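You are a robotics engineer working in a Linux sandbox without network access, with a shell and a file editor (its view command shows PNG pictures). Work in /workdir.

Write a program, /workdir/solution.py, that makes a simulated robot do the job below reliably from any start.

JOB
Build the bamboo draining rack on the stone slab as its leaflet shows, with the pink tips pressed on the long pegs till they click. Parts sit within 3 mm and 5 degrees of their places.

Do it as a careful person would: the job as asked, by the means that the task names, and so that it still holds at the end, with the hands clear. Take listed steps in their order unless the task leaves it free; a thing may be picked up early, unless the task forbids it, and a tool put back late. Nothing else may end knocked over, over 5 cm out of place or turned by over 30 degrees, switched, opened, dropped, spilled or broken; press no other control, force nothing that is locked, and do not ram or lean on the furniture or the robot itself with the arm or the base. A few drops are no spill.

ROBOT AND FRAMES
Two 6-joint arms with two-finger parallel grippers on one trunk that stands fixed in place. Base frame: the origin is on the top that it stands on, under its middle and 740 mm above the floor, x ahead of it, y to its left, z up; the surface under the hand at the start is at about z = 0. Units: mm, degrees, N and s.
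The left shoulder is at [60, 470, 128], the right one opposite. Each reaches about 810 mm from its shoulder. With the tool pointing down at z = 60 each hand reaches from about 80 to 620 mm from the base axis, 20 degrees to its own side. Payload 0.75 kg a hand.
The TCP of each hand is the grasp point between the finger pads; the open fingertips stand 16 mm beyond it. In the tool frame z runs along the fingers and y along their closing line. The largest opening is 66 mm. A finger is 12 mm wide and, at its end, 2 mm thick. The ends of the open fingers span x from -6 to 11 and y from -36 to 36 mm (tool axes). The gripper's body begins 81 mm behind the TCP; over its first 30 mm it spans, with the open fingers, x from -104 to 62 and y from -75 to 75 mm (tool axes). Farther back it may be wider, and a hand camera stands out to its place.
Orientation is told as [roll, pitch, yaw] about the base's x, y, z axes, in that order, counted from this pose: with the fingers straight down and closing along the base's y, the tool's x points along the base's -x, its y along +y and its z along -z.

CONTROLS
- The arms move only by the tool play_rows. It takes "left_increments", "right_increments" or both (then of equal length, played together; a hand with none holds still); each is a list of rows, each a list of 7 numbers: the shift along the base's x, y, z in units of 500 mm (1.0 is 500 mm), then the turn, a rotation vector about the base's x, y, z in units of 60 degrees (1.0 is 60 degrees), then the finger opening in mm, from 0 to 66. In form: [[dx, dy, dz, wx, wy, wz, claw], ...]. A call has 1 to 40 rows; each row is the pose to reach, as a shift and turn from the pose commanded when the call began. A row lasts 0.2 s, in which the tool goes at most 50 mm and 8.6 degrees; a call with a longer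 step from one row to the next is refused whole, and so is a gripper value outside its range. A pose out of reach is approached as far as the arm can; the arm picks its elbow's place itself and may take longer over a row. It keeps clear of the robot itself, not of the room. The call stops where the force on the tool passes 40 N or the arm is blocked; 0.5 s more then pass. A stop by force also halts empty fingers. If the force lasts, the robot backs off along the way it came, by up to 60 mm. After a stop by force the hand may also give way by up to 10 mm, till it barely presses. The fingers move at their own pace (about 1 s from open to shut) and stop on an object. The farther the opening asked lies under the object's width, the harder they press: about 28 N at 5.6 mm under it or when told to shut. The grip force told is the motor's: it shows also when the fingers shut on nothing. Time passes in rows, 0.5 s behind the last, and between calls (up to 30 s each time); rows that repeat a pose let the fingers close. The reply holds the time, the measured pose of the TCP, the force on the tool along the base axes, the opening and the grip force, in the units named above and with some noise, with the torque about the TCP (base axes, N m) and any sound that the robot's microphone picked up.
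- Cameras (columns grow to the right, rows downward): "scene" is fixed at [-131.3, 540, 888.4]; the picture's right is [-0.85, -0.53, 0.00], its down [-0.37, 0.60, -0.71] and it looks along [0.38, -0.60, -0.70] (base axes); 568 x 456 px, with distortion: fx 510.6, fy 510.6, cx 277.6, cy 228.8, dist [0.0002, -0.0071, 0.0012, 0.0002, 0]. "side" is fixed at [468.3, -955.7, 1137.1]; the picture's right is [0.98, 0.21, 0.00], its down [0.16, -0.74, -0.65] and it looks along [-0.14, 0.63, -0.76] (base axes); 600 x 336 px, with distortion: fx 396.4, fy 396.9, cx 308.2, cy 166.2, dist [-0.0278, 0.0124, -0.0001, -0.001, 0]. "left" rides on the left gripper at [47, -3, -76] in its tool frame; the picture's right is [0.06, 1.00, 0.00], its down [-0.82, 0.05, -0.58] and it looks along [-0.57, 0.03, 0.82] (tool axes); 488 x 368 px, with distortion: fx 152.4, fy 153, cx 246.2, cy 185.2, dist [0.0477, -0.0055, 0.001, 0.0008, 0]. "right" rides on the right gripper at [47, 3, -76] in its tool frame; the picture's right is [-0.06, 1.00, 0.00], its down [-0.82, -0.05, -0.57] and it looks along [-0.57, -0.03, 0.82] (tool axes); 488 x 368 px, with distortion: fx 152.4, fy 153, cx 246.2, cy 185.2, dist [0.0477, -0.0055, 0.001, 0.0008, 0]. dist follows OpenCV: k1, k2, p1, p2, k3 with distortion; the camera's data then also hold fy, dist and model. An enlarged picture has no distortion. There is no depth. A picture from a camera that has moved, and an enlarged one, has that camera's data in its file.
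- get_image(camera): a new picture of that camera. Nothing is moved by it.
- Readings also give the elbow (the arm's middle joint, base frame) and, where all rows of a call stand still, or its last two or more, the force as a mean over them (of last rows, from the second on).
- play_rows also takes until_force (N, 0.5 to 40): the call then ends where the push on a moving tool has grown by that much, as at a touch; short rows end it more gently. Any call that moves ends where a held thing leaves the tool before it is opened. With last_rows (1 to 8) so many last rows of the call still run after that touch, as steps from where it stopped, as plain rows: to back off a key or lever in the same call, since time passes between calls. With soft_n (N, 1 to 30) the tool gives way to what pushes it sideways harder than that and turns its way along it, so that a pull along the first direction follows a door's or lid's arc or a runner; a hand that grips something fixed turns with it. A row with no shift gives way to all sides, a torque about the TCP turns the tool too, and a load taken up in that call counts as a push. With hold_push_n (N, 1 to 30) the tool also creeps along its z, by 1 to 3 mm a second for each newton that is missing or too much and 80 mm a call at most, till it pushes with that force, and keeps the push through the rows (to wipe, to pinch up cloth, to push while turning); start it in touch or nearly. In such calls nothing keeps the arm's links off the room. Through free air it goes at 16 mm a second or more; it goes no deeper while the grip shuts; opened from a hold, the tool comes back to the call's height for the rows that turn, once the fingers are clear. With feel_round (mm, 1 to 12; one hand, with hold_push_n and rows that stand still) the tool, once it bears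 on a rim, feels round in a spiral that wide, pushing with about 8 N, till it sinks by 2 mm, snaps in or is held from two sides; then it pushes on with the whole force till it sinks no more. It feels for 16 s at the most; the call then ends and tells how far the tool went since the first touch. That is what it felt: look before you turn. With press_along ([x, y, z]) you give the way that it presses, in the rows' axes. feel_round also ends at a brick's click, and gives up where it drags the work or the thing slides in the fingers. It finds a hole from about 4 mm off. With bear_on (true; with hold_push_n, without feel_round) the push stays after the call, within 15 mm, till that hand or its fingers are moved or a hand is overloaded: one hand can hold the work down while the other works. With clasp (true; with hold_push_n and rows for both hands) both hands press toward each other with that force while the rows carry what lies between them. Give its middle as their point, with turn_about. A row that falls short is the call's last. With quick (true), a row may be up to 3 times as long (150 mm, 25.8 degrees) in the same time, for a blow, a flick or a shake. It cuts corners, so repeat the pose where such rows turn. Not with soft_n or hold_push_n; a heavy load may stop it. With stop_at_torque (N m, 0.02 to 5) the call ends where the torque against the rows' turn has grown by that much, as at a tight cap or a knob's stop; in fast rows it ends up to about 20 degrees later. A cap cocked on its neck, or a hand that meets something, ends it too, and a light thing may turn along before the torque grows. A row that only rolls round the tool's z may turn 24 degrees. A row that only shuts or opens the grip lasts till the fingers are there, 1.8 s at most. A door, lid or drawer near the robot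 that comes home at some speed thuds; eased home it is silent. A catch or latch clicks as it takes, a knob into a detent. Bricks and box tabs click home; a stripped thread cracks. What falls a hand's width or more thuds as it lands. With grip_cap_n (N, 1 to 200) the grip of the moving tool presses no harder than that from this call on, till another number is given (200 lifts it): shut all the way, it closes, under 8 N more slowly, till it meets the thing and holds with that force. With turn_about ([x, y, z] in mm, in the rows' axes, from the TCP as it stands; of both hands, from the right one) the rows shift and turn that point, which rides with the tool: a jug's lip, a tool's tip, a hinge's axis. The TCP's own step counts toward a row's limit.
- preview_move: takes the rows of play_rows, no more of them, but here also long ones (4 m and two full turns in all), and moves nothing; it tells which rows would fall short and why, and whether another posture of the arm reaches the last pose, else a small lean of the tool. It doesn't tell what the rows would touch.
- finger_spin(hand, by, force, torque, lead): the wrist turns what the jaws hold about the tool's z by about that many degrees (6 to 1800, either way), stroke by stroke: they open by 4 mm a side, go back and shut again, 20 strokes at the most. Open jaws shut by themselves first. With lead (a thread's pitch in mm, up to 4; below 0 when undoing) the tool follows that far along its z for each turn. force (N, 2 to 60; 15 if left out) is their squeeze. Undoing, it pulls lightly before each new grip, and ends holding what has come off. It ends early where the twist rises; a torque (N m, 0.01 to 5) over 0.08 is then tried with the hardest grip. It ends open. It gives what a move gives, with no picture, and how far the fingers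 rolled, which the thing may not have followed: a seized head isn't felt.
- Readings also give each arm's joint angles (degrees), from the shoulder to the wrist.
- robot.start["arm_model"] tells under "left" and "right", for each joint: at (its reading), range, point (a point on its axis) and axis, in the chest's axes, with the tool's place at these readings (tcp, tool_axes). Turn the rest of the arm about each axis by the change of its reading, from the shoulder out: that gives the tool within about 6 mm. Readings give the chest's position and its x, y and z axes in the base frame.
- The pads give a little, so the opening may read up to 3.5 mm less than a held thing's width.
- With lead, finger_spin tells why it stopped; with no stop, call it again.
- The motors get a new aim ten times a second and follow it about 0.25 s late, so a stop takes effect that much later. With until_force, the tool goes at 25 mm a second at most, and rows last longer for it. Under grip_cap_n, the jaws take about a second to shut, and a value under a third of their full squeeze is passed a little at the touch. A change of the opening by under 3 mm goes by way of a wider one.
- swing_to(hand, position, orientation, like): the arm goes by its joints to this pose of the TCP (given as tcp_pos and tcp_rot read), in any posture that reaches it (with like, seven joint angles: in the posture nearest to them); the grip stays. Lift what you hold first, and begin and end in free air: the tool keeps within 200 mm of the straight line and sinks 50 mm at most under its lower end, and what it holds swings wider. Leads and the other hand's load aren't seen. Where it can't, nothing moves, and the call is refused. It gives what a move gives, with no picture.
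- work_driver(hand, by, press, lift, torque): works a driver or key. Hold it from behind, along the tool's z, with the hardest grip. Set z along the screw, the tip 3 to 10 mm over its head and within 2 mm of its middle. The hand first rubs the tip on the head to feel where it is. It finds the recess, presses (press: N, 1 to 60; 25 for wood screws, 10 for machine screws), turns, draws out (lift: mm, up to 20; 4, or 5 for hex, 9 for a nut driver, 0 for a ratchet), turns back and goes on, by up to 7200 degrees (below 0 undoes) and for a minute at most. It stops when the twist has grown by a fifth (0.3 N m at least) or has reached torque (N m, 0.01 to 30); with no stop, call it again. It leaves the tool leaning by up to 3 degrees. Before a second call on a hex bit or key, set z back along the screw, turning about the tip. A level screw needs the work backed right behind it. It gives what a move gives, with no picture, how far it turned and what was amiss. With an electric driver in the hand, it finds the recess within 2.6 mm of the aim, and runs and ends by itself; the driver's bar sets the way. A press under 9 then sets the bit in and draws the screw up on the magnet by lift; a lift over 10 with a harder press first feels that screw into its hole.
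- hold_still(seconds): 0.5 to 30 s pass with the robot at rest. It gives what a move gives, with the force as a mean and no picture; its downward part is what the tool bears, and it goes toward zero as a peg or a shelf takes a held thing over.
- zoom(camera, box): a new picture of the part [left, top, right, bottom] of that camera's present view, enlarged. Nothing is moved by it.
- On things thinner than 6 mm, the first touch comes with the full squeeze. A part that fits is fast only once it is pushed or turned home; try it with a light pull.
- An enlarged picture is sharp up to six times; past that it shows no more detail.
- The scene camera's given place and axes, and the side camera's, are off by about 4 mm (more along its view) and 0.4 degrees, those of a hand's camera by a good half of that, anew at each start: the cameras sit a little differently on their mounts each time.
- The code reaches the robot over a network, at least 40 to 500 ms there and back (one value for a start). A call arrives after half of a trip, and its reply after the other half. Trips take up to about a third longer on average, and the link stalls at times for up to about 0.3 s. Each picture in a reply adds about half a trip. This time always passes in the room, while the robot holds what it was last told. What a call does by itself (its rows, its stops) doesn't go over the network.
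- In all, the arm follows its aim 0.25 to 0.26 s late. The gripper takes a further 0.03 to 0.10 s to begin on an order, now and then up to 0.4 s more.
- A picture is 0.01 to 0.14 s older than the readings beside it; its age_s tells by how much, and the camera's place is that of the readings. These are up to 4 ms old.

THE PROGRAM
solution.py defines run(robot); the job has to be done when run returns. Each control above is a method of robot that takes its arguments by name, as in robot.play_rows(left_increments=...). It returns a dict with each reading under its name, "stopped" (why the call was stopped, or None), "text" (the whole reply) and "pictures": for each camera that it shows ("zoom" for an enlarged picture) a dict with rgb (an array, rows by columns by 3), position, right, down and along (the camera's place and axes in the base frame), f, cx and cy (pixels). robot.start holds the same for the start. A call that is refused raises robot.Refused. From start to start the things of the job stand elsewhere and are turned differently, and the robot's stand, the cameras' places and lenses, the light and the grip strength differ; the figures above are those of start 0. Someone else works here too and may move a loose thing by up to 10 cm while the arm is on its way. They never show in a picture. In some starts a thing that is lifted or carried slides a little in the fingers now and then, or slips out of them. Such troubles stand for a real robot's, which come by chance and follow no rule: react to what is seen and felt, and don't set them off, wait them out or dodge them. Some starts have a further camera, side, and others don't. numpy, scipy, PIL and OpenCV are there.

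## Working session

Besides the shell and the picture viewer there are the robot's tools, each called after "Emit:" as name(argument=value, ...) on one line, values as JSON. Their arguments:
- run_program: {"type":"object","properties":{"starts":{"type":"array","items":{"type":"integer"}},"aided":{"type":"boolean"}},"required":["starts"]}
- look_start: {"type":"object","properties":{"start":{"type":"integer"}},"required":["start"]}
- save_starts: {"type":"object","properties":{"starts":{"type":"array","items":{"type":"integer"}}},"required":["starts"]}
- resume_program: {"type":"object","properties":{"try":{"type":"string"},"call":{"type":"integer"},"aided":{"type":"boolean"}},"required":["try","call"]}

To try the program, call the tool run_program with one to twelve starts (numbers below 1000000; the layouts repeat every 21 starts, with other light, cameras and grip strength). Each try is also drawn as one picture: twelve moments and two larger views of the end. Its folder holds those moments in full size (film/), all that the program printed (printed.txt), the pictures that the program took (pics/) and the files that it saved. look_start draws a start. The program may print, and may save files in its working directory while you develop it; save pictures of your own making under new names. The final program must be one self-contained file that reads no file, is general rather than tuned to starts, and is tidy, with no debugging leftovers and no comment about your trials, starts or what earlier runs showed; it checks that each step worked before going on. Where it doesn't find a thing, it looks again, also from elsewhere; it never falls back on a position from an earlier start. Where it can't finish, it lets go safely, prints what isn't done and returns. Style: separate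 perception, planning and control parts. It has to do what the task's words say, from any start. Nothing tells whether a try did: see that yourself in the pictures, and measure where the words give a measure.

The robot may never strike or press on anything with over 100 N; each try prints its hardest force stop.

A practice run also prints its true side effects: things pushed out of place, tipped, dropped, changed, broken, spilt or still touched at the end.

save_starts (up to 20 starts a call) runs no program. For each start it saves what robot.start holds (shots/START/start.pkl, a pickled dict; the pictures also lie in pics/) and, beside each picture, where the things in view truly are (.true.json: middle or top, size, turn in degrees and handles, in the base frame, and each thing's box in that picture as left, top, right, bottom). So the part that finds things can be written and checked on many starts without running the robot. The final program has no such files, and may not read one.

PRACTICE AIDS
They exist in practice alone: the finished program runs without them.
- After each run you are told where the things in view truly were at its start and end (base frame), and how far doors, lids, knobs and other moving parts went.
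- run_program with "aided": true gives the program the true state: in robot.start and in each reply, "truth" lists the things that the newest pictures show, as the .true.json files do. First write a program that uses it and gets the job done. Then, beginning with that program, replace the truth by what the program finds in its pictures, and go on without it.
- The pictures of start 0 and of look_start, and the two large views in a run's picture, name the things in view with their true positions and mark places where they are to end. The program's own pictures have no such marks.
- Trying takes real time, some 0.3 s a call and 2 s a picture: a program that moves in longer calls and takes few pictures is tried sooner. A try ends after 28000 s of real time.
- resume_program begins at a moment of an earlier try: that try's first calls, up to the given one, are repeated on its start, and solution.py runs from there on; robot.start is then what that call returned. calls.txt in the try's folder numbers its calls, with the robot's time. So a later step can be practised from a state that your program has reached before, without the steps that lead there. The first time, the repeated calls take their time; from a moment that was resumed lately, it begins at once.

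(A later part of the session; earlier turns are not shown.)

```bash
cd /workdir && cat src/10_shapes.py src/20_edges.py
```

```text
# ======================================================================== perception: shapes

def tone(rgb):
    """Brightness and two hues on a log scale, so that exposure and colour cast only shift them."""
    logs = np.log(np.asarray(rgb, np.float32) + 10)
    return logs @ np.array([[1 / 6, 1, -0.7], [1 / 6, 0, 1.4], [1 / 6, -1, -0.7]], np.float32)


TABLE, STONE, BAMBOO, PINK, WHITE, GREEN, STEEL = range(7)
TONES = tone([(150, 152, 155), (88, 90, 94), (205, 152, 85), (210, 145, 140), (215, 212, 208),
              (58, 68, 64), (150, 150, 150)])


class Shape:
    """A rigid part as boxes and upright cones, with points along the edges that it can show."""

    STEP = 1.5

    def __init__(self, material):
        self.material = material
        self.boxes, self.cones, self.holes, self.rows = [], [], [], []

    def add_box(self, low, high):
        self.boxes.append((low, high))

    def add_point(self, corner, along, face, other, fillet):
        """A point of the edge, rounded by the fillet, between two faces with the given normals."""
        face, other = np.array(face, float), np.array(other, float)
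        self.rows.append(np.r_[corner - fillet * (face + other) / (1 + face @ other), along, face, other, fillet, 0])

    def add_line(self, start, end, face, other, fillet, margin=1.0):
        start, end = np.array(start, float), np.array(end, float)
        along = unit(end - start)
        for s in np.arange(margin + self.STEP / 2, np.linalg.norm(end - start) - margin, self.STEP):
            self.add_point(start + s * along, along, face, other, fillet)

    def add_ring(self, x, y, z, radius, face=(0, 1), other=(0, 1), fillet=0.0):
        """A circular edge; the normals of its faces are given as (outward, upward)."""
        count = int(max(12, 2 * np.pi * radius / self.STEP))
        for angle in np.arange(count) * 2 * np.pi / count:
            out = np.array([np.cos(angle), np.sin(angle), 0])
            self.add_point(out * radius + (x, y, z), np.cross(UP, out), out * face[0] + UP * face[1],
                           out * other[0] + UP * other[1], fillet)

    def add_hole(self, x, y, z, radius, through=1e4):
        self.holes.append((x, y, z, radius, through))
        self.add_ring(x, y, z, radius)

    def add_turned(self, x, y, profile, material=None):
        """A turned solid from its profile of (radius, height, fillet), bottom first."""
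        normals = [(0, -1)]
        for (r0, z0, f0), (r1, z1, f1) in zip(profile, profile[1:]):
            normals.append(unit(np.array([z1 - z0, r0 - r1], float)))
            if z1 > z0:
                self.cones.append((x, y, r0, z0, r1, z1, self.material if material is None else material))
            if z1 > z0 and r0 == r1:
                for z in np.arange(z0 + f0 + self.STEP / 2, z1 - f1, self.STEP):
                    self.rows += [np.r_[x, y, z, UP, np.zeros(6), r0, side] for side in (-1, 1)]
        for (radius, z, fillet), face, other in zip(profile, normals, normals[1:] + [(0, 1)]):
            self.add_ring(x, y, z, radius, face, other, fillet)

    def add_prism(self, outline, half_width, fillet):
        """The edges of an anticlockwise outline in x and z, drawn out along y."""
        corners = np.array([(x, 0, z) for x, z in outline], float)
        across = np.array([0.0, 1.0, 0.0])
        for before, here, after in zip(np.roll(corners, 1, 0), corners, np.roll(corners, -1, 0)):
            face, last = unit(np.cross(across, after - here)), unit(np.cross(across, here - before))
            for side in (-across, across):
                self.add_line(here + side * half_width, after + side * half_width, face, side, fillet)
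            if last @ (after - here) < 0:
                self.add_line(here - across * half_width, here + across * half_width, face, last, fillet)

    def add_block(self, half_length, half_width, height, fillet):
        self.add_box((-half_length, -half_width, 0), (half_length, half_width, height))
        self.add_prism([(-half_length, 0), (half_length, 0), (half_length, height), (-half_length, height)],
                       half_width, fillet)

    def finish(self):
        self.rows = np.array(self.rows)
        self.rank = (np.arange(len(self.rows)) * 0.381966) % 1
        self.fillet = np.where(self.rows[:, 13] == 0, self.rows[:, 12], 0)
        self.boxes = np.array(self.boxes, float).reshape(-1, 2, 3)
        corners = [c for box in self.boxes for c in box]
        for x, y, r0, z0, r1, z1, _ in self.cones:
            corners += [(x - max(r0, r1), y - max(r0, r1), z0), (x + max(r0, r1), y + max(r0, r1), z1)]
        self.low, self.high = np.min(corners, 0), np.max(corners, 0)
        self.round = not len(self.boxes)
        low, high = (self.low, self.high) if self.round else (self.boxes[:, 0].min(0), self.boxes[:, 1].max(0))
        self.middle, self.size = (low + high) / 2, high - low
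        return self

    def edges(self, eye):
        """Edge points and their tangents as seen from the eye, in the part's frame, and which show both faces."""
        centre, along, face, other = (self.rows[:, i:i + 3] for i in (0, 3, 6, 9))
        radius, side = self.rows[:, 12:13], self.rows[:, 13:14]
        sight = eye - centre
        normal, outward = unit(np.cross(along, sight)), unit(face + other)
        normal *= np.where(side != 0, side, np.sign(np.sum(normal * outward, 1, keepdims=True)))
        both = (np.sum(face * sight, 1) > 0) & (np.sum(other * sight, 1) > 0)
        normal[both] = outward[both]
        return centre + radius * normal, along, both & (np.sum(face * other, 1) < 0.99)

    @staticmethod
    def enter(low, high, eye, rays):
        """Which rays meet a box, at what distance and through the face of which axis."""
        a, b = (low - eye) / rays, (high - eye) / rays
        near, far = np.minimum(a, b), np.maximum(a, b)
        first = np.maximum(np.maximum(near[:, 0], near[:, 1]), near[:, 2])
        last = np.minimum(np.minimum(far[:, 0], far[:, 1]), far[:, 2])
        return (first < last) & (last > 0), first, near

    def cast(self, eye, rays):
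        """For each ray: distance to the first hit, the normal there (none in a hole) and the material."""
        depth = np.full(len(rays), np.inf)
        normal = np.zeros((len(rays), 3))
        material = np.full(len(rays), self.material)
        for low, high in self.boxes:
            meets, first, near = self.enter(low, high, eye, rays)
            hit = np.flatnonzero(meets & (first < depth))
            depth[hit], normal[hit] = first[hit], -np.eye(3)[near[hit].argmax(1)] * np.sign(rays[hit])
        for x, y, r0, z0, r1, z1, stuff in self.cones:
            origin = eye - (x, y, z0)
            slope = (r1 - r0) / (z1 - z0)
            base = r0 + slope * origin[2]
            a = rays[:, 0] ** 2 + rays[:, 1] ** 2 - (slope * rays[:, 2]) ** 2
            b = rays[:, :2] @ origin[:2] - base * slope * rays[:, 2]
            square = b * b - a * (origin[:2] @ origin[:2] - base * base)
            wall = (-b - np.sqrt(np.abs(square))) / np.where(np.abs(a) < 1e-12, 1e-12, a)
            height = origin[2] + wall * rays[:, 2]
            hit = (square > 0) & (height > 0) & (height < z1 - z0) & (wall > 0) & (wall < depth)
            outward = unit(origin[:2] + wall[hit, None] * rays[hit, :2])
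            depth[hit], material[hit] = wall[hit], stuff
            normal[hit] = unit(np.c_[outward, np.full(len(outward), -slope)])
            for level, radius, sign in ((z1 - z0, r1, 1), (0, r0, -1)):
                lid = (level - origin[2]) / rays[:, 2]
                inside = np.sum((origin[:2] + lid[:, None] * rays[:, :2]) ** 2, 1) < radius ** 2
                hit = inside & (lid > 0) & (lid < depth)
                depth[hit], normal[hit], material[hit] = lid[hit], UP * sign, stuff
        hit = np.flatnonzero(np.isfinite(depth))
        points = eye + depth[hit, None] * rays[hit]
        for x, y, z, radius, through in self.holes:
            inside = (np.hypot(points[:, 0] - x, points[:, 1] - y) < radius) & (np.abs(points[:, 2] - z) < 0.1)
            normal[hit[inside]] = 0
            leave = points[inside] - rays[hit[inside]] / rays[hit[inside], 2:] * through
            depth[hit[inside][np.hypot(leave[:, 0] - x, leave[:, 1] - y) < radius]] = np.inf
        return depth, normal, material


SLAB_TOP, PIN_HEIGHT, PIN_X, GAUGE = 14.0, 8.0, 112.5, 50.0
RAIL_HEIGHT, NOTCH_FLOOR, NOTCHES, DOWEL_X, DOWEL_HEIGHT = 24.0, 16.0, (-135.0, -90.0, -45.0, 0.0), 95.0, 13.0
BAR_HEIGHT, BAR_LAP, PLATE_HEIGHT = 20.0, 6.0, 14.0
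LONG_PEG, SHORT_PEG, SPIGOT, PEG_FOOT = 125.0, 80.0, 10.0, 20.0
HOLDER_TOP, HOLDER_FLOOR, HOLDER_PITCH, HOLDER_ROWS = 26.0, 6.0, 41.0, 22.0
TIP_RADIUS, TIP_HEIGHT = 8.5, 18.5
CUP_RADIUS, CUP_HEIGHT = 21.7, 105.0
EASED = 0.6


def slab_shape():
    shape = Shape(STONE)
    shape.add_box((-160, -80, 4), (160, 80, SLAB_TOP))
    for s in (-1, 1):
        shape.add_line((-160, s * 80, SLAB_TOP), (160, s * 80, SLAB_TOP), UP, (0, s, 0), 2.5, 6)
        shape.add_line((s * 160, -80, SLAB_TOP), (s * 160, 80, SLAB_TOP), UP, (s, 0, 0), 2.5, 6)
        for x in (-PIN_X, PIN_X):
            shape.add_turned(x, s * GAUGE, [(3, SLAB_TOP, 0), (3, SLAB_TOP + PIN_HEIGHT, 1)], STEEL)
    return shape.finish()


def rail_shape():
    shape = Shape(BAMBOO)
    outline, ends = [(-155, 0), (155, 0), (155, RAIL_HEIGHT)], [155]
    for x in NOTCHES[::-1]:
        high, low = x + 10.35, x - 10.35
        outline += [(high, RAIL_HEIGHT), (high, NOTCH_FLOOR), (low, NOTCH_FLOOR), (low, RAIL_HEIGHT)]
        ends += [high, low]
        shape.add_hole(x, 0, NOTCH_FLOOR, 6.5)
    shape.add_prism(outline + [(-155, RAIL_HEIGHT)], 11, EASED)
    shape.add_box((-155, -11, 0), (155, 11, NOTCH_FLOOR))
    for high, low in np.reshape(ends + [-155], (-1, 2)):
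        shape.add_box((low, -11, 0), (high, 11, RAIL_HEIGHT))
    shape.add_turned(DOWEL_X, 0, [(4, RAIL_HEIGHT, 0), (4, RAIL_HEIGHT + DOWEL_HEIGHT, 1.2)])
    return shape.finish()


def bar_shape():
    shape = Shape(BAMBOO)
    outline = [(72, 0), (72, BAR_HEIGHT), (-72, BAR_HEIGHT), (-72, 0)]
    for x in (-GAUGE, GAUGE):
        outline += [(x - 11.5, 0), (x - 11.5, BAR_LAP), (x + 11.5, BAR_LAP), (x + 11.5, 0)]
        shape.add_hole(x, 0, BAR_HEIGHT, 6.5, BAR_HEIGHT - BAR_LAP)
    shape.add_prism(outline, 10, EASED)
    shape.add_box((-72, -10, BAR_LAP), (72, 10, BAR_HEIGHT))
    for low, high in ((-72, -GAUGE - 11.5), (11.5 - GAUGE, GAUGE - 11.5), (GAUGE + 11.5, 72)):
        shape.add_box((low, -10, 0), (high, 10, BAR_LAP))
    return shape.finish()


def plate_shape():
    shape = Shape(BAMBOO)
    shape.add_block(72, 29, PLATE_HEIGHT, EASED)
    for x, radius in ((-GAUGE, 4.6), (0, 22.4), (GAUGE, 4.6)):
        shape.add_hole(x, 0, PLATE_HEIGHT, radius, PLATE_HEIGHT)
    return shape.finish()


def peg_shape(length):
    shape = Shape(BAMBOO)
    neck = length - SPIGOT
    top = [(6, neck, 1.0), (4, neck, 0), (4, length, 1.2)] if length == LONG_PEG else [(6, length, 1.8)]
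    shape.add_turned(0, 0, [(6, 0, 1.8)] + top)
    return shape.finish()


def holder_shape():
    shape = Shape(GREEN)
    shape.add_block(75.5, 37, HOLDER_TOP, 0.0)
    return shape.finish()


def tip_shape():
    shape = Shape(PINK)
    shape.add_turned(0, 0, [(TIP_RADIUS, 0, 0.5), (TIP_RADIUS, TIP_HEIGHT - 4, 0.5), (4.5, TIP_HEIGHT, 0.5)])
    shape.add_hole(0, 0, 0, 4.6)
    return shape.finish()


def cup_shape():
    shape = Shape(WHITE)
    shape.add_turned(0, 0, [(CUP_RADIUS, 0, 2), (CUP_RADIUS, CUP_HEIGHT, 0.6)])
    shape.add_hole(0, 0, CUP_HEIGHT, 18)
    return shape.finish()


SHAPES = {"slab": slab_shape(), "rail": rail_shape(), "bar": bar_shape(), "plate": plate_shape(),
          "long peg": peg_shape(LONG_PEG), "short peg": peg_shape(SHORT_PEG), "holder": holder_shape(),
          "tip": tip_shape(), "cup": cup_shape()}


# ======================================================================== perception: pictures

STEP_KINDS = unit(np.array([(1, 0, 0), (0.05, 0.97, 0.25), (0, 0.8, -0.6)], np.float32))
STEP_FLOORS = (0.016, 0.07, 0.045)


class Picture:
    """One picture with its lens and with the camera's pose as the robot tells it."""

    def __init__(self, data):
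        self.rgb = np.ascontiguousarray(data["rgb"])
        self.size = np.array(self.rgb.shape[1::-1])
        self.focal = np.array([data["f"], data.get("fy", data["f"])])
        self.centre = np.array([data["cx"], data["cy"]])
        self.dist = np.array(data.get("dist", np.zeros(5)), float)
        axes = np.array([data["right"], data["down"], data["along"]], float).T
        self.told = pose(data["position"], Rotation.from_matrix(axes).as_matrix())
        self.smooth = cv2.GaussianBlur(self.rgb.astype(np.float32), (0, 0), 0.7)
        self.tones = tone(self.smooth)
        self.hidden = np.zeros(self.rgb.shape[:2], np.uint8)
        self.maps = {}

    def project(self, points):
        """Pixels of points given in the camera's axes; those far outside the view stay outside."""
        ratio = points[..., :2] / np.maximum(points[..., 2:], 1e-3)
        x, y = ratio[..., 0], ratio[..., 1]
        k1, k2, p1, p2 = self.dist[:4]
        r2 = np.minimum(x * x + y * y, 5.0)
        gain, xy = 1 + k1 * r2 + k2 * r2 * r2, np.clip(x * y, -5, 5)
        bent = np.stack([x * gain + 2 * p1 * xy + p2 * (r2 + 2 * np.minimum(x * x, 5)),
                         y * gain + 2 * p2 * xy + p1 * (r2 + 2 * np.minimum(y * y, 5))], -1)
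        return bent * self.focal + self.centre

    def rays(self, pixels):
        matrix = np.array([[self.focal[0], 0, self.centre[0]], [0, self.focal[1], self.centre[1]], [0, 0, 1]])
        ratio = cv2.undistortPoints(np.reshape(pixels, (-1, 1, 2)).astype(float), matrix, self.dist)[:, 0]
        return unit(np.c_[ratio, np.ones(len(ratio))])

    def slopes(self, points):
        """Pixels, and how they move with the points (n by 2 by 3)."""
        pixels = self.project(points)
        return pixels, np.stack([(self.project(points + step) - pixels) / 0.01 for step in np.eye(3) * 0.01], -1)

    def shows(self, pixels, border=2):
        inside = np.all((pixels >= border) & (pixels <= self.size - 1 - border), -1)
        index = np.clip(np.rint(pixels), 0, self.size - 1).astype(int)
        return inside & (self.hidden[index[..., 1], index[..., 0]] == 0)

    def distances(self, hue, heading):
        """Pixels to the nearest step of one kind of tone that rises toward one of twelve headings."""
        if hue not in self.maps:
            level = self.tones @ STEP_KINDS[hue]
            rise = [cv2.Sobel(level, cv2.CV_32F, dx, 1 - dx) / 8 for dx in (1, 0)]
            size = np.hypot(*rise)
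            ridge = size >= 0.75 * cv2.dilate(size, np.ones((3, 3), np.uint8))
            self.maps[hue] = np.where((size > STEP_FLOORS[hue]) & ridge, np.arctan2(rise[1], rise[0]), 99)
        if (hue, heading) not in self.maps:
            angle = self.maps[hue]
            step = (angle < 9) & (np.cos(angle - np.float32(heading * 30 * DEG)) > np.cos(27 * DEG))
            self.maps[hue, heading] = cv2.distanceTransform((~step).astype(np.uint8), cv2.DIST_L2, 3)
        return self.maps[hue, heading]

    @staticmethod
    def sample(image, pixels):
        return cv2.remap(image, pixels.astype(np.float32), None, cv2.INTER_LINEAR, borderMode=cv2.BORDER_REPLICATE)


def trace(placed, eye, rays):
    """Casts rays into a list of (shape, pose): distance, index of the thing hit, material and expected tone."""
    depth = np.where(rays[:, 2] < -1e-6, -eye[2] / np.minimum(rays[:, 2], -1e-6), 1e5) + 5
    owner, material, upness = np.full(len(rays), -1), np.full(len(rays), TABLE), np.ones(len(rays))
    for index, (shape, frame) in enumerate(placed):
        origin, local = carry(inverse(frame), eye), rays @ frame[:3, :3] + 1e-12
        near = np.flatnonzero(shape.enter(shape.low, shape.high, origin, local)[0])
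        if len(near):
            far, normal, stuff = shape.cast(origin, local[near])
            first = far < depth[near]
            hit = near[first]
            depth[hit], owner[hit], material[hit] = far[first], index, stuff[first]
            upness[hit] = np.where(normal[first].any(1), normal[first] @ frame[2, :3], -1)
    tones = TONES[material].copy()
    tones[:, 0] += 0.22 * (upness - 1)
    return depth, owner, material, tones


class Edges:
    """The edge points that a picture should show of some things, with the change of tone across each."""

    def __init__(self, picture, camera, placed, wanted, spacing=5.0):
        self.picture = picture
        to_camera, eye = inverse(camera), camera[:3, 3]
        parts = [np.zeros((0, 11))]
        for index in wanted:
            shape, frame = placed[index]
            local, along, ridge = shape.edges(carry(inverse(frame), eye))
            seen, tangent = carry(to_camera @ frame, local), along @ (to_camera @ frame)[:3, :3].T
            pixels = picture.project(seen)
            step = picture.project(seen + tangent * shape.STEP) - pixels
            share = np.linalg.norm(step, axis=1) / spacing
            keep = picture.shows(pixels, 3) & (seen[:, 2] > 20) & (shape.rank < share)
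            length = shape.STEP / np.clip(share, 0.01, 1)
            parts.append(np.c_[np.full(len(local), index), seen, pixels, unit(step), shape.fillet, length, ridge][keep])
        rows = np.vstack(parts)
        owner, seen, tangent, fillet = rows[:, 0].astype(int), rows[:, 1:4], rows[:, 6:8], rows[:, 8]
        normal, slopes = np.c_[-tangent[:, 1], tangent[:, 0]], picture.slopes(seen)[1]
        across = np.einsum("ni,nij->nj", normal, slopes)
        scale, distance = np.linalg.norm(across, axis=1), np.linalg.norm(seen, axis=1)
        gap = np.maximum(0.6, 1.1 / scale) + 0.42 * fillet
        aside = gap[:, None] * unit(across)
        rays = unit(np.vstack([seen - aside, seen + aside])) @ camera[:3, :3].T
        depth, hit, material, tones = (a.reshape(2, len(rows), *a.shape[1:]) for a in trace(placed, eye, rays))
        clear, own = depth > distance - 1 - 2 * gap, (hit == owner) & (depth < distance + 25)
        change = tones[1] - tones[0]
        contrast = np.linalg.norm(change, axis=1)
        outline = material[0] != material[1]
        keep = (np.any(clear, 0) & np.any(own, 0) & np.all(clear | own, 0) & (contrast > 0.12)
                & np.where(outline, rows[:, 10] == 0, np.isin(material[0], (BAMBOO, WHITE, PINK)))
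                & np.all(material != STEEL, 0))
        self.owner, self.pixels, self.scale = owner[keep], rows[keep, 4:6], scale[keep]
        self.normal, self.tangent = normal[keep], tangent[keep]
        self.contrast, self.change = contrast[keep], unit(change[keep])
        self.points = carry(camera, seen[keep])
        self.slopes = slopes[keep] @ camera[:3, :3].T
        self.noise = np.hypot(0.3, scale * (0.12 + fillet * np.where(outline, 0.08, 0.3)))[keep]
        self.share = np.minimum(rows[keep, 9] / 8, 1)
        self.trust = np.where(outline, 1.0, 0.3)[keep]

    def __len__(self):
        return len(self.owner)

    def motion(self):
        """How each point's pixel moves with a small motion of its thing (n by 2 by 6)."""
        return np.concatenate([self.slopes, np.cross(self.points[:, None], self.slopes)], 2)

    def nearness(self, rows, pixels, width):
        """How well trial pixels (trials by points by 2) of the given points lie on steps of their kind."""
        likeness = self.change[rows] @ STEP_KINDS.T
        hue = np.argmax(np.abs(likeness) * (1, 1.3, 1.2), 1)
        rise = self.normal[rows] * np.sign(likeness[np.arange(len(hue)), hue])[:, None]
        heading = np.rint(np.arctan2(rise[:, 1], rise[:, 0]) / (30 * DEG)).astype(int) % 12
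        x, y = (np.clip(pixels[..., i] + 0.5, 0, self.picture.size[i] - 1).astype(int) for i in (0, 1))
        far = np.empty(x.shape, np.float32)
        for kind in set(zip(hue, heading)):
            same = (hue == kind[0]) & (heading == kind[1])
            far[:, same] = self.picture.distances(*kind)[y[:, same], x[:, same]]
        shown = (self.picture.hidden[y, x] == 0) & (x > 0) & (y > 0)
        shown &= (x < self.picture.size[0] - 1) & (y < self.picture.size[1] - 1)
        return np.where(shown, 1 / (1 + (np.minimum(far, 999) / width) ** 2), 0.3)

    def search(self, reach):
        """Looks across each point for steps of the expected kind: their offsets and strengths, best four."""
        offsets = np.arange(-reach - 2, reach + 2.1, 0.5)
        line = self.pixels[:, None] + offsets[:, None] * self.normal[:, None]
        tones, colours = (sum(Picture.sample(image, line + s * self.tangent[:, None]) for s in (-1.2, 0, 1.2)) / 3
                          for image in (self.picture.tones, self.picture.smooth))
        level = np.einsum("nkc,nc->nk", tones, self.change)
        strength = (level[:, 6:] - level[:, :-6]) / self.contrast[:, None]
        peak = (strength[:, 1:-1] >= strength[:, :-2]) & (strength[:, 1:-1] > strength[:, 2:])
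        strength = np.where(peak & self.picture.shows(line[:, 4:-4]), strength[:, 1:-1], 0)
        best = np.argsort(-strength, 1)[:, :4]
        row, at = np.arange(len(self))[:, None], best + 4
        step = colours[row, at + 4] - colours[row, at - 4]
        window = np.einsum("nmkc,nmc->nmk", colours[row[..., None], at[..., None] + np.arange(-4, 5)], step)
        rise = np.maximum(np.diff(window, axis=-1), 0) ** 2 + 1e-9
        fine = (rise * np.arange(-3.5, 4)).sum(-1) / rise.sum(-1)
        strength = strength[row, best]
        return offsets[at] + 0.5 * fine, np.where(strength > 0.22, np.minimum(strength, 0.8), 0)
```

```bash
cd /workdir && cat src/55_find.py | head -130; cat /tmp/s4.py; cat dev/sk.py
```

```text
# ======================================================================== perception: finding things

CELL, CORNER, CELLS = 3.0, np.array([-240.0, -780.0]), (360, 522)
LEAFLET_SLOPE = 1.5
GRID = np.moveaxis(np.mgrid[:CELLS[0], :CELLS[1]], 0, -1) * CELL + CORNER


def cells_of(points):
    index = np.clip(np.rint((points[..., :2] - CORNER) / CELL).astype(int), 0, np.array(CELLS) - 1)
    return index[..., 0], index[..., 1]


def ramp(value, start, end):
    return np.clip((value - start) / (end - start), 0, 1)


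def disc(radius):
    return cv2.getStructuringElement(cv2.MORPH_ELLIPSE, (2 * int(radius) + 1,) * 2)


def box_points(low, high, step):
    """Points on the faces of a box."""
    axes = [np.linspace(a, b, int(np.ceil((b - a) / gap)) + 1) for a, b, gap in zip(low, high, np.broadcast_to(step, 3))]
    grid = np.stack(np.meshgrid(*axes), -1).reshape(-1, 3)
    return grid[np.any(((grid == low) | (grid == high)) & (np.array(high) > low), 1)]


def column(x, y, radius, low, high):
    angles = np.arange(12) * 30 * DEG
    return np.array([(x + radius * np.cos(a), y + radius * np.sin(a), z) for a in angles for z in (low, high)])


def solids_of(thing):
    """A thing as convex pieces, each given by its corners in the base frame."""
    pieces = [box_points(low, high, 1e3) for low, high in thing.shape.boxes]
    pieces += [column(x, y, max(r0, r1), z0, z1) for x, y, r0, z0, r1, z1, _ in thing.shape.cones]
    return [carry(thing.pose(), piece) for piece in pieces]


def height_map(solids):
    heights = np.zeros(CELLS, np.float32)
    for corners in sorted(solids, key=lambda corners: corners[:, 2].max()):
        outline = np.rint(16 * (corners[:, 1::-1] - CORNER[::-1]) / CELL).astype(np.int32)
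        cv2.fillConvexPoly(heights, cv2.convexHull(outline), float(corners[:, 2].max()), cv2.LINE_8, 4)
    return heights


class View:
    """A picture kept with its eye, and sorted into materials by its hues against the table's."""

    def __init__(self, eye, picture, table=None):
        self.eye, self.picture, self.stance = eye, picture, eye.stance()
        self.table = self.table_tone() if table is None else table
        level, warm, green = np.moveaxis(picture.tones - self.table, -1, 0)
        plain = ramp(np.abs(green), 0.07, 0.04)
        self.level = np.where(warm < 0.25, level, np.nan)
        materials = {
            TABLE: ramp(np.abs(warm), 0.065, 0.045) * plain * ramp(level, -0.4, -0.3),
            STONE: ramp(np.abs(warm), 0.12, 0.07) * plain * ramp(level, -0.6, -0.45),
            BAMBOO: ramp(warm, 0.25, 0.45) * ramp(warm, 1.25, 1.1) * ramp(green, -0.03, 0.02) * ramp(green, 0.35, 0.25),
            PINK: ramp(warm, 0.08, 0.18) * ramp(warm, 0.75, 0.6) * ramp(green + 0.15 * warm, -0.005, -0.04) * ramp(level, -0.5, -0.35),
            WHITE: ramp(warm, 0.035, 0.075) * ramp(warm, 0.35, 0.25) * plain * ramp(level, -0.6, -0.45),
            GREEN: ramp(level, -0.12, -0.24) * ramp(green - 0.15 * warm, 0.02, 0.06) * ramp(np.abs(warm), 0.3, 0.15)}
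        self.materials = {material: share.astype(np.float16) for material, share in materials.items()}

    def table_tone(self):
        """The table is the coolest of the large, light surfaces."""
        picture = self.picture
        spots = np.mgrid[0:560:8, -480:480:8, 0:1].reshape(3, -1).T
        pixels, shown = self.pixels(spots)
        pixels = np.rint(pixels[shown]).astype(int)
        tones = picture.tones[pixels[:, 1], pixels[:, 0]] if shown.sum() > 60 else picture.tones[picture.hidden == 0]
        tones = tones[tones[:, 0] > np.percentile(tones[:, 0], 70) - 0.3]
        return np.median(tones[np.abs(tones[:, 1] - np.percentile(tones[:, 1], 30)) < 0.03], 0)

    def camera(self):
        return self.eye.camera_at(self.stance)

    def pixels(self, points):
        seen = carry(inverse(self.camera()), points)
        pixels = self.picture.project(seen)
        return pixels, self.picture.shows(pixels) & (seen[..., 2] > 10)

    def layer(self, image, height):
        """An image laid on a level plane over the grid; NaN where it shows that plane badly or not at all."""
        points = np.dstack([GRID, np.full(CELLS, height)])
        pixels, shown = self.pixels(points)
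        sight = self.camera()[:3, 3] - points
        distance = np.linalg.norm(sight, axis=-1)
        shown &= (sight[..., 2] > 0.45 * distance) & (distance < 4.2 * self.picture.focal[0])
        return np.where(shown, Picture.sample(image.astype(np.float32), pixels), np.nan)

    def silhouettes(self, things):
        """Where known things are in the picture: the distance to their far side, and where their material shows."""
        camera, depth = self.camera(), np.zeros(self.picture.hidden.shape, np.float32)
        borne_out = np.zeros(depth.shape, np.uint8)
        for thing in things:
            own = np.zeros_like(depth)
            for solid in solids_of(thing):
                seen = carry(inverse(camera), solid)
                if seen[:, 2].min() > 10:
                    outline = np.rint(np.clip(self.picture.project(seen), -3000, 3000)).astype(np.int32)
                    cv2.fillConvexPoly(own, cv2.convexHull(outline), float(np.linalg.norm(seen, axis=1).max() + 20))
            borne_out |= (own > 0) & (self.materials[thing.shape.material] > 0.4)
            depth = np.maximum(depth, own)
        return cv2.dilate(depth, disc(4)), cv2.dilate(borne_out, disc(4))

    def agreement(self, things, thing):
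        """The share of a thing's pixels that have its material, and how like its expected shading they are."""
        camera, picture = self.camera(), self.picture
        corners = self.pixels(carry(thing.pose(), box_points(thing.shape.low, thing.shape.high, 40)))[0]
        low, high = np.clip(corners.min(0), 0, picture.size - 1), np.clip(corners.max(0), 0, picture.size - 1)
        step = max(1, np.sqrt(np.prod(high - low) / 5000))
        pixels = np.rint(np.mgrid[low[0]:high[0] + 0.1:step, low[1]:high[1] + 0.1:step].reshape(2, -1).T).astype(int)
        rays = picture.rays(pixels) @ camera[:3, :3].T
        _, owner, _, tones = trace([(other.shape, other.pose()) for other in things], camera[:3, 3], rays)
        own = (owner == things.index(thing)) & picture.shows(pixels)
        if own.sum() < 12:
            return None
        x, y = pixels[own].T
        expected, actual = (level - level.mean() for level in (tones[own, 0], picture.tones[y, x, 0]))
        return float(self.materials[thing.shape.material][y, x].mean()), float(unit(expected) @ unit(actual))


def known_mean(values, axis, default):
    """The mean of the values that aren't NaN, and their share."""
    known = np.isfinite(values)
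    count = known.sum(axis)
    return np.where(count > 0, np.where(known, values, 0).sum(axis) / np.maximum(count, 1), default), known.mean(axis)
exec(open('/workdir/dev/sk.py').read())
ims=[]
for name,k,f in [c for kind in sys.argv[1:] for c in cases('030',kind.replace('_',' '))]:
    b,t,was,views,tr=load(f)
    if not views: continue
    if len(views)>13: views=views[:13]
    fr=Search(b.scene,t).frames(views,WORKTOP&(np.linalg.norm(GRID-was[:2,3],axis=-1)<260))[0]; out=[]; B=b.belief; fr0=fr[:3,3].round()
    for p in range(2):
        before=B.snapshot(); res=[]
        for x in lookalikes(k,fr):
            m=b.scene.merit(t,x,views,True); res.append((m[0]+.5*m[1],m,B.snapshot(),t.pose()@inverse(laid(t.shape)))); B.restore(before)
        i=int(np.argmax([r[0] for r in res])); fr=res[i][3]; out.append(' '.join(f'{r[1][0]:.2f}/{r[1][1]:.2f}' for r in res[:4])+f' >{i}')
    B.restore(res[i][2]); print(name,k,fr0,[x[0] for x in tr if x[2]>20],' | '.join(out),t.middle().round(),flush=True)
    def showing(v):
        px,sh=v.pixels(carry(t.pose(),box_points(t.shape.low,t.shape.high,25))); return sh.mean()**4*v.picture.focal[0]/np.linalg.norm(v.camera()[:3,3]-t.middle())
    ims+=[draw(b,t,v,230,label=name) for v in sorted(views,key=showing,reverse=True)[:2]]
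sheet(ims,6)
exec(open('/workdir/dev/lib.py').read())
class _U(pickle.Unpickler):
    def persistent_load(s,p): return {'none':lambda:None,'robot':lambda:None,'shape':lambda:SHAPES[p[1]],'cls':lambda:globals()[p[1]]}[p[0]]()
def load(f):
    b,t,was,vs,tr=_U(open(f,'rb')).load(); views=[]
    for eye,p,stance,table in vs:
        p.rgb=cv2.imdecode(np.frombuffer(p.rgb,np.uint8),1); p.smooth=cv2.GaussianBlur(p.rgb.astype(np.float32),(0,0),.7); p.tones=tone(p.smooth)
        with eye.back_at(stance): views.append(View(eye,p,table))
    return b,t,was,views,tr
def cases(run,kind=None):
    import re
    out=[]
    for d in sorted(glob.glob(f'/workdir/runs/{run}_start*'),key=lambda d:int(d.split('start')[-1])):
        kinds=re.findall(r'^SEEK ([a-z ]+) \[',open(d+'/log.txt').read(),re.M)
        for k,f in zip(kinds,sorted(glob.glob(d+'/seek/*.pkl'),key=lambda f:int(f.split('/')[-1][:-4]))):
            if kind in (None,k): out.append((d.split('start')[-1]+'/'+f.split('/')[-1][:-4],k,f))
    return out
def draw(b,t,v,size=260,crop=True,label=''):
    im=v.picture.rgb; px=v.pixels(carry(t.pose(),box_points(t.shape.low,t.shape.high,1e3)))[0]
    c=(px.min(0)+px.max(0))/2; h=min(max(np.ptp(px,axis=0).max()*.6,25),250)
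    if not crop: c,h=v.picture.size/2,v.picture.size[0]/2
    k=size/2/h; M=np.array([[k,0,size/2-k*c[0]],[0,k,size/2-k*c[1]]]); im=cv2.warpAffine(im,M,(size,size if crop else size*3//4+0),flags=cv2.INTER_CUBIC) if crop else cv2.resize(im,None,fx=k,fy=k,interpolation=cv2.INTER_AREA)
    if not crop: M=np.array([[k,0,0],[0,k,0]])
    snap=b.belief.snapshot()
    with v.eye.back_at(v.stance): e=b.belief.edges(v.picture,v.eye.node,[t])
    b.belief.restore(snap)
    if len(e):
        off,st=e.search(4); met=np.any((st>0)&(np.abs(off)<.4+2.2*e.noise[:,None]),1)
        for p,ok in zip(e.pixels@M[:,:2].T+M[:,2],met): cv2.circle(im,tuple((p*16).astype(int)),14,(0,255,0) if ok else (255,0,0),-1,cv2.LINE_AA,4)
    cv2.putText(im,label,(2,12),0,.45,(255,255,0)); return im
def _old(b):
    if 'clutter' in b.scene.__dict__: b.scene.strangers=b.scene.__dict__.pop('clutter')
    for t in b.belief.things: t.awkward=getattr(t,'awkward',getattr(t,'fell',False))
_load1=load
def load(*a):
    r=_load1(*a); _old(r[0] if isinstance(r,tuple) else r); return r
```

```bash
cd /workdir && cat src/70_arm.py; cat dev/x6.py dev/x7.py dev/dbg.py
```

```text
# ======================================================================== control: one arm

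FRICTION = np.array([0.27, 0.7, -0.6, 0.7, 0.3, 0.45]) * DEG
STIFFNESS = np.array([100e3, 245e3, 210e3, 200e3, 75e3, 100e3])
ROW_SHIFT, ROW_TURN, MOST_ROWS = 45.0, 8.0 * DEG, 40


class Trouble(Exception):
    """A step didn't work out."""


def reading(reply, side):
    rotation = Rotation.from_euler("xyz", reply[side + "_tcp_rot"], degrees=True).as_matrix()
    return pose(reply[side + "_tcp_pos"], rotation @ TOOL_DOWN)


def shaking(sizes):
    """Joint offsets that swing to and fro across the friction band, so that the joints follow their aim."""
    return (np.asarray(sizes) * (-1.0) ** np.arange(len(sizes))[::-1])[:, None] * FRICTION


class Sag:
    """Learns how far each joint's command has to lie from its aim: a small offset and a part due to weight."""

    def __init__(self, chain):
        self.chain = chain
        self.value = np.tile([0, -0.14 * DEG], (6, 1))
        self.cov = np.tile(np.diag(np.square([0.08 * DEG, 0.04 * DEG])), (6, 1, 1))

    def features(self, q):
        return np.c_[np.ones(6), self.chain.weights(q)]

    def at(self, q):
        return np.sum(self.value * self.features(q), 1)

    def learn(self, q, miss):
        features = self.features(q)
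        lever = np.einsum("jab,jb->ja", self.cov, features)
        gain = lever / (np.sum(lever * features, 1) + (0.11 * DEG) ** 2)[:, None]
        self.value += gain * np.clip(miss, -0.4 * DEG, 0.4 * DEG)[:, None]
        self.cov -= gain[:, :, None] * lever[:, None, :]
        self.cov[:, 0, 0] += (0.015 * DEG) ** 2


class Arm:
    """Drives one soft arm to true poses."""

    SETTLE = np.linspace(1.7, 0.5, 10)

    def __init__(self, robot, belief, side):
        self.robot, self.side = robot, side
        self.chain = Chain(robot.start["arm_model"][side], np.array(robot.start["chest position"]))
        self.command = reading(robot.start, side)
        self.eye = HandEye(robot, belief, side, self.chain, self.command)
        self.hand, self.linkage, self.sag = self.eye.hand, self.eye.linkage, Sag(self.chain)
        self.reply, self.grip, self.held = robot.start, WIDE_OPEN, None
        self.aim, self.trim, self.clicked = self.linkage.q, np.zeros(6), False

    def tool(self):
        return self.hand.pose()

    def width(self):
        return self.reply[self.side + "_grip_width"]

    def lost_hold(self):
        return self.held is not None and self.width() < girth(self.held.shape, inverse(self.held.value)) - 5

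    def joints_for(self, tool):
        return self.linkage.joints_for(tool @ inverse(self.hand.value))

    def tool_at(self, q):
        return self.linkage.tool_at(q) @ self.hand.value

    def command_for(self, q):
        return self.chain.tool(q + self.sag.at(q))

    def bearing(self, point, force):
        """The joint offsets that make the arm push with a force at a point."""
        return self.chain.twists(self.linkage.q).T @ np.r_[force, np.cross(point, force)] / STIFFNESS

    def commands_for(self, joints):
        """The poses to command for these joint readings, with further ones between those that lie far apart."""
        commands, last = [], self.chain.joints(self.command)
        for aim in joints:
            q = aim + self.sag.at(aim) + self.trim
            step = to_twist(inverse(self.chain.tool(last)) @ self.chain.tool(q))
            count = int(max(np.linalg.norm(step[:3]) / ROW_SHIFT, np.linalg.norm(step[3:]) / ROW_TURN) * 1.1) + 1
            commands += [self.chain.tool(last + (q - last) * (i + 1) / count) for i in range(count)]
            last = q
        return commands

    def rows_to(self, commands):
        """Rows for the given poses, with the turn counted on past half a round."""
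        rows, turned = [], np.zeros(3)
        for command in commands:
            short = turn_of(command[:3, :3] @ self.command[:3, :3].T)
            turned = min(short, short - 2 * np.pi * unit(short), key=lambda way: np.linalg.norm(way - turned))
            rows.append(np.r_[(command[:3, 3] - self.command[:3, 3]) / 500, turned / (60 * DEG), self.grip].tolist())
        return rows

    def reaches(self, tool):
        """Asks the robot whether it would go all the way down to a true pose, with a little to spare."""
        above = [self.joints_for(attainable(self.chain, tool, height)) for height in range(124, 39, -12)]
        last = [self.joints_for(raised(tool, height)) for height in range(24, -5, -4)] + shaking([1.8] * 8)
        lead = self.commands_for(above[:1])
        rows = self.rows_to(lead[::-(len(lead) // 20 + 1)][::-1] + [self.command_for(q) for q in above[1:] + list(last)])
        try:
            short = self.robot.preview_move(**{self.side + "_increments": rows}).get(self.side + " hand would fall short")
        except self.robot.Refused:
            return True
        return all(int(row) < len(rows) - 10 for row in re.findall(r"\d+", str(short).split("(")[0]))

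    def send(self, control, command, **arguments):
        """Makes one call that is to end with the given pose commanded, and takes in the reply."""
        try:
            self.reply = control(**arguments)
        except self.robot.Refused as refusal:
            raise Trouble(f"a move of the {self.side} arm was refused: {refusal}") from refusal
        self.command = command
        self.clicked |= any(sound in self.reply["text"] for sound in ("snap", "click"))
        self.eye.follow(reading(self.reply, self.side), self.width())
        if self.reply["stopped"]:
            raise Trouble(f"the {self.side} arm was stopped: {self.reply['stopped']}")
        if self.lost_hold():
            raise Trouble(f"the {self.held.kind} has slipped out of the fingers")
        if "out of reach" in self.reply["text"]:
            raise Trouble(f"the {self.side} arm fell short on its way")

    def play(self, joints):
        """Commands these joint readings, one a row."""
        joints = np.clip(joints, *(self.chain.limits + (2 * DEG, -2 * DEG)).T)
        commands, self.aim = self.commands_for(joints), joints[-1]
        while commands:
            rows = list(itertools.takewhile(lambda row: np.linalg.norm(row[3:6]) * 60 < 160, self.rows_to(commands[:MOST_ROWS])))
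            self.send(self.robot.play_rows, commands[len(rows) - 1], **{self.side + "_increments": rows})
            commands = commands[len(rows):]

    def anchor(self, q):
        """Sets the command outright: rows only add to it, so a stop or a shortfall leaves it unknown."""
        self.command, self.aim, self.trim = self.command_for(q), q, np.zeros(6)
        angles = Rotation.from_matrix(self.command[:3, :3] @ TOOL_DOWN).as_euler("xyz", degrees=True)
        self.send(self.robot.swing_to, self.command, hand=self.side, position=self.command[:3, 3].tolist(),
                  orientation=angles.tolist(), like=self.reply[self.side + "_joint angles"])

    def follow(self, tools):
        """Goes through true poses in free air."""
        self.play([self.joints_for(tool) for tool in tools])
        if np.linalg.norm((self.tool() - self.tool_at(self.aim))[:3, 3]) > 18:
            raise Trouble(f"the {self.side} arm fell short of its aim")
        self.anchor(self.aim)

    def glide(self, tool, step=8.0, settle=True):
        """A short, straight move with the friction shaken out on the way; to settle, the shaking dies down slowly."""
        start = self.tool()
        twist = to_twist(inverse(start) @ tool)
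        count = int(max(np.linalg.norm(twist[:3]) / step, np.linalg.norm(twist[3:]) / (3 * DEG))) + 1
        joints = [self.joints_for(start @ from_twist(twist * (i + 1) / count)) for i in range(count)]
        sizes = np.r_[np.full(count, 1.5), self.SETTLE[:len(self.SETTLE) * settle], 0]
        self.play(np.array(joints + [joints[-1]] * (len(sizes) - count)) + shaking(sizes))
        if settle and np.abs(self.aim - self.linkage.q).max() < 0.8 * DEG:
            self.sag.learn(self.aim, self.aim - self.linkage.q)

    def correct(self):
        """Offsets the commands of the joints that stay well off their aims, till the arm next travels."""
        miss = self.aim - self.linkage.q
        self.trim += np.where(np.abs(miss) > 0.2 * DEG, 0.6 * np.clip(miss, -0.8 * DEG, 0.8 * DEG), 0)

        self.grip = float(opening)
        self.play([self.aim] * 3)

    def relax(self):
        """Takes the push out of the joints."""
        self.play([self.linkage.q] * 2)

RESUME=None
STOP=0
class _Stop(BaseException): pass
def _maybe(b,*a):
    _C['n']=_C.get('n',0)+1
    if STOP and _C['n']>STOP: raise _Stop()
_wrap(Builder,'advance',_maybe)
_run,_Builder=run,Builder
def _builder(robot):
    b=_C['B']=restore(robot,*RESUME) if RESUME else _Builder(robot)
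    if RESUME: Builder.survey=lambda s:None
    return b
def run(robot):
    robot=Count(robot); b=_builder(robot)
    try:
        try: b.survey(); b.build()
        except (Trouble,Stuck) as reason: _print('giving up:',reason); b.recover(f'giving up {reason}')
        b.finish()
    except _Stop: pass
    except Exception: log(traceback.format_exc()); _print(traceback.format_exc()[-100:])
    summary(b)

# drop harness
import zlib
CHANCE={'rail':.35,'bar':.5,'plate':.3,'long peg':.8,'tip':.8,'short peg':.8,'cup':.7}
_D={}
_travel=Builder.travel
def _dropping(self,arm,goal):
    if 'rng' not in _D:
        _D['rng']=rng=np.random.default_rng(zlib.crc32(self.eyes[0].wide.told.tobytes()))
        _D['plan']={k:int(rng.integers(STEPS[k])) for k,p in CHANCE.items() if rng.random()<p}; log('PLAN',_D['plan'])
    t=arm.held
    if t is None or _D['plan'].get(t.kind)!=sum(x.built for x in self.scene.of_kind(t.kind)): return _travel(self,arm,goal)
    del _D['plan'][t.kind]
    ts=route(arm,self.planner.terrain(t),moving_points(arm),attainable(arm.chain,goal))
    n=max(3,int(len(ts)*_D['rng'].uniform(.25,.95)))
    cs=arm.commands_for([arm.joints_for(x) for x in ts[:n]])
    if len(cs)>30: arm.play([arm.joints_for(x) for x in ts[:n-4]]); cs=arm.commands_for([arm.joints_for(x) for x in ts[n-4:n]])
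    rows=arm.rows_to(cs+cs[-1:]*2)
    for r in rows[-5:]: r[6]=min(66,arm.width()+14)
    arm.held=None
    with suppress(Trouble): arm.send(arm.robot.play_rows,cs[-1],**{arm.side+'_increments':rows})
    arm.anchor(arm.linkage.q); log('DROP',t.kind,f'c{_C["calls"]}',t.middle()); arm.held=t; arm.set_grip(0)
    raise Trouble('not dropped')
Builder.travel=_dropping
_frames=Search.frames
def _frames2(s,views,region):
    t=time.process_time(); r=_frames(s,views,region); _D['views']=views
    log('   frames',f'{time.process_time()-t:.1f}s',*[f'{f[:3,3].round()}{f[:3,0].round(1)}' for f in r[:3]]); return r
Search.frames=_frames2
_seek=Builder.seek
def _seek2(b,t):
    _D['views']=[]; was=t.pose(); c=_C['calls']
    try: _seek(b,t)
    finally:
        import copy
        vs=[]
        for v in _D['views']:
            p=copy.copy(v.picture); p.maps={}; p.rgb=cv2.imencode('.png',p.rgb)[1].tobytes(); p.smooth=p.tones=None; vs.append((v.eye,p,v.stance,v.table))
        for e in [a.eye for a in b.arms]+b.eyes: e.wide.maps={}
        for arm in b.arms: arm.reply={k:v for k,v in arm.reply.items() if k!='pictures'}
        os.makedirs('seek',exist_ok=True)
        with open(f'seek/{c}.pkl','wb') as f: _P(f).dump((b,t,was,vs,_truths(t.kind)))
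Builder.seek=_seek2
_step=Builder.step
def _step2(b,kind):
    try: _step(b,kind)
    except Stuck as e:
        log('STUCK',kind,e); _print('stuck',kind,e)
        if kind in('rail','bar') or any(a.held for a in b.arms): raise
        for t in b.belief.things: t.astray=False
Builder.step=_step2

import pickle,os,time,traceback,io
np.set_printoptions(precision=2,suppress=True,linewidth=170)
_LOG=open('log.txt','w',buffering=1); _N=[0]; _C={'calls':0,'clock':0,'truth':None,'B':None}
def log(*a): _LOG.write(" ".join(map(str,a))+"\n")
def tw(T): return to_twist(T)/spread(1,1)
def truth_of(things):
    out=[];pegs=[]
    for t in things:
        n=t['name'];c=t['centre'];y=t['yaw']*DEG
        kind={'drip slab':'slab','notched rail':'rail','cross bar':'bar','cup plate':'plate','chopstick cup':'cup','peg tip':'tip'}.get(n,n)
        if kind not in SHAPES: continue
        if kind in('bar','plate'): y+=np.pi/2
        out.append([kind,flat(c[0],c[1],t['foot_top_z'][0],y)])
        if 'peg' in kind: pegs.append((c[0],c[1],y))
    if len(pegs)==8:
        m=np.mean(pegs,0); out.append(['holder',flat(m[0],m[1],0,m[2]+np.pi/2)])
    return out
_STD=('clock','left','right','chest')
class Count:
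    def __init__(s,r): s.r=r; s.start=r.start; s.Refused=r.Refused
    def __getattr__(s,n):
        def f(**k):
            r=getattr(s.r,n)(**k); _C['calls']+=1; _C['clock']=r.get('clock',_C['clock'])
            if r.get('truth') and n!='play_rows': _C['truth']=r['truth']
            if n=='preview_move': _C['pv']=[v for k,v in r.items() if 'short' in k]
            if n in('play_rows','swing_to'):
                extra=[l for l in r['text'].split('\n') if l and (not l.startswith(_STD) or 'reach' in l or 'short' in l)]
                if extra or r['stopped']: log('   !!',_C['calls'],r['stopped'],extra)
            return r
        return f
_obs=Eye.observe
def _observe(self,picture,things,*a,**k):
    if _C.get('quiet'): return _obs(self,picture,things)
    things=list(things); t=time.process_time(); r=_obs(self,picture,things,*a,**k); t=time.process_time()-t
    _N[0]=_C['calls']; k=1.3
    im=cv2.resize(picture.rgb,None,fx=k,fy=k,interpolation=cv2.INTER_CUBIC)
    m=cv2.resize(picture.hidden,None,fx=k,fy=k,interpolation=cv2.INTER_NEAREST)>0
    im[m,2]=np.minimum(im[m,2].astype(int)+60,255)
    things=[x for x in things if x in self.belief.things]
    e=self.belief.edges(picture,self.node,things) if things else []
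    if len(e):
        off,st=e.search(4); met=np.any((st>0)&(np.abs(off)<.4+2.2*e.noise[:,None]),1)
        for px,ok in zip(e.pixels,met): cv2.circle(im,tuple((((px+.5)*k-.5)*16).astype(int)),16,(0,255,0) if ok else (255,0,0),-1,cv2.LINE_AA,4)
    cv2.putText(im,str(_N[0]),(4,im.shape[0]-8),0,.6,(255,255,0))
    os.makedirs('ov',exist_ok=True); cv2.imwrite(f'ov/{_N[0]:03}.jpg',im[...,::-1])
    short={'long peg':'L','short peg':'S'}
    log(f'    look {_N[0]} {self.name[0]} f{picture.focal[0]:.0f} {t:.1f}s',' '.join(f'{short.get(x.kind,x.kind[:2])}{min(9,int(v*10))}' for x,v in r.items()))
    return r
Eye.observe=_observe
def _true_err(thing):
    if not _C['truth']: return ''
    c=carry(thing.pose(),thing.shape.middle); best=None
    for t in _C['truth']:
        if {'drip slab':'slab','notched rail':'rail','cross bar':'bar','cup plate':'plate','chopstick cup':'cup','peg tip':'tip'}.get(t['name'],t['name'])==thing.kind:
            d=np.array(t['centre'][:2])-c[:2]
            if best is None or np.hypot(*d)<np.hypot(*best[0]): best=(d,t['foot_top_z'])
    return '' if best is None else f'true-belief {best[0]} z{best[1]}'
def _state():
    b=_C['B']; arm=b.busy
    if arm is None: return ''
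    s=f'w{arm.width():.1f} F{np.round(arm.reply.get(arm.side+"_mean force",arm.reply[arm.side+"_wrist_force"]))}'
    if arm.held and _C.get('seat'): s+=f' err{tw(inverse(_C["seat"].pose())@arm.held.pose())}'
    else: s+=f' off{(arm.tool()[:3,3]-arm.tool_at(arm.aim)[:3,3])}'
    return s
def _wrap(cls,name,before=None,after=None):
    raw=cls.__dict__[name]; static=isinstance(raw,staticmethod); f=raw.__func__ if static else raw
    def g(*a,**k):
        if before: before(*a,**k)
        r=f(*a,**k)
        if after: after(r,*a,**k)
        return r
    setattr(cls,name,staticmethod(g) if static else g)
def _mv(m): return f'{m.arm.side} {m.thing.kind} at {m.thing.pose()[:3,3].round()} cost {m.cost:.1f} tilt {np.arccos(-m.grasp[2,2])/DEG:.0f} yaw {yaw_of(m.thing.pose()@m.grasp@pose(rotation=TOOL_DOWN))/DEG:.0f} spin {m.spin/DEG:.0f}'
_wrap(Planner,'pick_grasp',lambda s,m:_C.update(move=m))
_wrap(Builder,'pick',lambda s,a,t,g:(_C.update(seat=None),log(f'PICK c{_C["calls"]} t{_C["clock"]:.0f}',_mv(_C['move']),f'aside {carry(inverse(g),t.shape.middle)[1]:.0f} at {carry(g,FINGERTIP).round()} tool {(t.pose()@g)[2,:3]}')),lambda r,s,a,t,g:log('  held',tw(t.value@g),_state()))
_wrap(Builder,'insert',lambda s,a,seat:(_C.update(seat=seat),log(' INSERT',seat.frame[:3,3],f'stretch {a.chain.stretch(a.tool()):.2f}',_state())),lambda r,*a:log('  inserted',r,_state()))
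_wrap(Builder,'release',None,lambda r,*a:log('  released'))
_wrap(Builder,'set_down',lambda s,a,f:log(' SETDOWN',f.frame[:3,3],yaw_of(f.frame)/DEG))
_wrap(Builder,'lower',None,lambda r,arm,g,a,b,p:log(f'   lower {b}',_state()))
_wrap(Builder,'feel_round',None,lambda r,*a:log('   feel',_state()))
_wrap(Arm,'glide',None,lambda r,*a,**k:log('   glide',_state(),'dq',(a[0].aim-a[0].linkage.q)/DEG))
def _played(r,arm,j):
    if _C.get('pressing'): log('   press',_state(),(arm.aim-arm.linkage.q)/DEG)
_wrap(Arm,'play',None,_played)
_wrap(Builder,'press',lambda *a:_C.update(pressing=1),lambda *a:_C.update(pressing=0))
_put=Belief.put
def _put2(self,node,parent,value,*a,**k):
    if parent is not None and node.parent is parent and isinstance(parent,Thing): log('  RESULT',node.kind,tw(inverse(value)@node.value),_true_err(node))
    _put(self,node,parent,value,*a,**k)
Belief.put=_put2
class _P(pickle.Pickler):
    def persistent_id(s,o):
        if isinstance(o,Count): return ('robot',0)
        if isinstance(o,np.ndarray) and o.ndim==3 and o.size>3e5: return ('none',0)
        if isinstance(o,Shape): return ('shape',[k for k,v in SHAPES.items() if v is o][0])
        if isinstance(o,type) and globals().get(o.__name__) is o: return ('cls',o.__name__)
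class _U(pickle.Unpickler):
    def persistent_load(s,p): return {'none':lambda:None,'robot':lambda:s.robot,'shape':lambda:SHAPES[p[1]],'cls':lambda:globals()[p[1]]}[p[0]]()
def checkpoint(b,*a):
    os.makedirs('ck',exist_ok=True)
    for e in [a.eye for a in b.arms]+b.eyes: e.wide.maps={}
    for arm in b.arms: arm.reply={k:v for k,v in arm.reply.items() if k!='pictures'}
    with open(f'ck/{_C["calls"]}.pkl','wb') as f: _P(f).dump(b)
    log(f'== checkpoint {_C["calls"]} {a[0]}')
def restore(robot,run,n):
    u=_U(open(f'/workdir/runs/{run}/ck/{n}.pkl','rb')); u.robot=robot; _C['calls']=n; return u.load()
_wrap(Builder,'advance',checkpoint)
_wrap(Scene,'merit',lambda *a:_C.update(quiet=1),lambda r,s,root,f,v,fl:_C.update(quiet=0) or log('   merit',root.kind,root.middle(),root.pose()[2,:3] if fl else '',r))
_wrap(Builder,'seek',lambda s,t:log('SEEK',t.kind,t.pose()[:3,3],_truths(t.kind)),lambda r,s,t:log(' FOUND',t.middle(),t.pose()[2,:3],_truths(t.kind)))
def _surveyed(r,b):
    log('SURVEYED missing',b.scene.missing(COUNTS)); im=cv2.applyColorMap(np.clip(b.planner.terrain().grown[0],0,255).astype(np.uint8),cv2.COLORMAP_JET); cv2.imwrite('terrain.png',im[::-1,::-1])
_wrap(Builder,'survey',None,_surveyed)

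_NAMES={'slab':'drip slab','rail':'notched rail','bar':'cross bar','plate':'cup plate','cup':'chopstick cup','tip':'peg tip','holder':'short peg'}
def _truths(kind): return [(t['centre'],t['yaw'],t['tilt']) for t in _C['truth'] or [] if t['name']==_NAMES.get(kind,kind)]
_print=print
def print(*a): log('##',f'c{_C["calls"]} t{_C["clock"]:.0f}',*a)
_wrap(Builder,'recover',lambda s,t:log('  recover',_state()))
_wrap(Arm,'reaches',None,lambda r,s,t:r or log('   BARRED',s.side,t[:3,3],_C.get('pv')))
_wrap(Builder,'sight_held',lambda s,a,*k:_C.update(was=a.held.value),lambda r,s,a,p,sl:log(f'   SIGHT{len(sl)} {a.held.kind} {r[0]:.2f} slid',tw(_C['was']@pose(inverse(_C['was'])[:3,3])@inverse(a.held.value@pose(inverse(_C['was'])[:3,3])))))
def summary(b): _print('open:',b.undone(),_C['calls'],round(_C['clock']))
```

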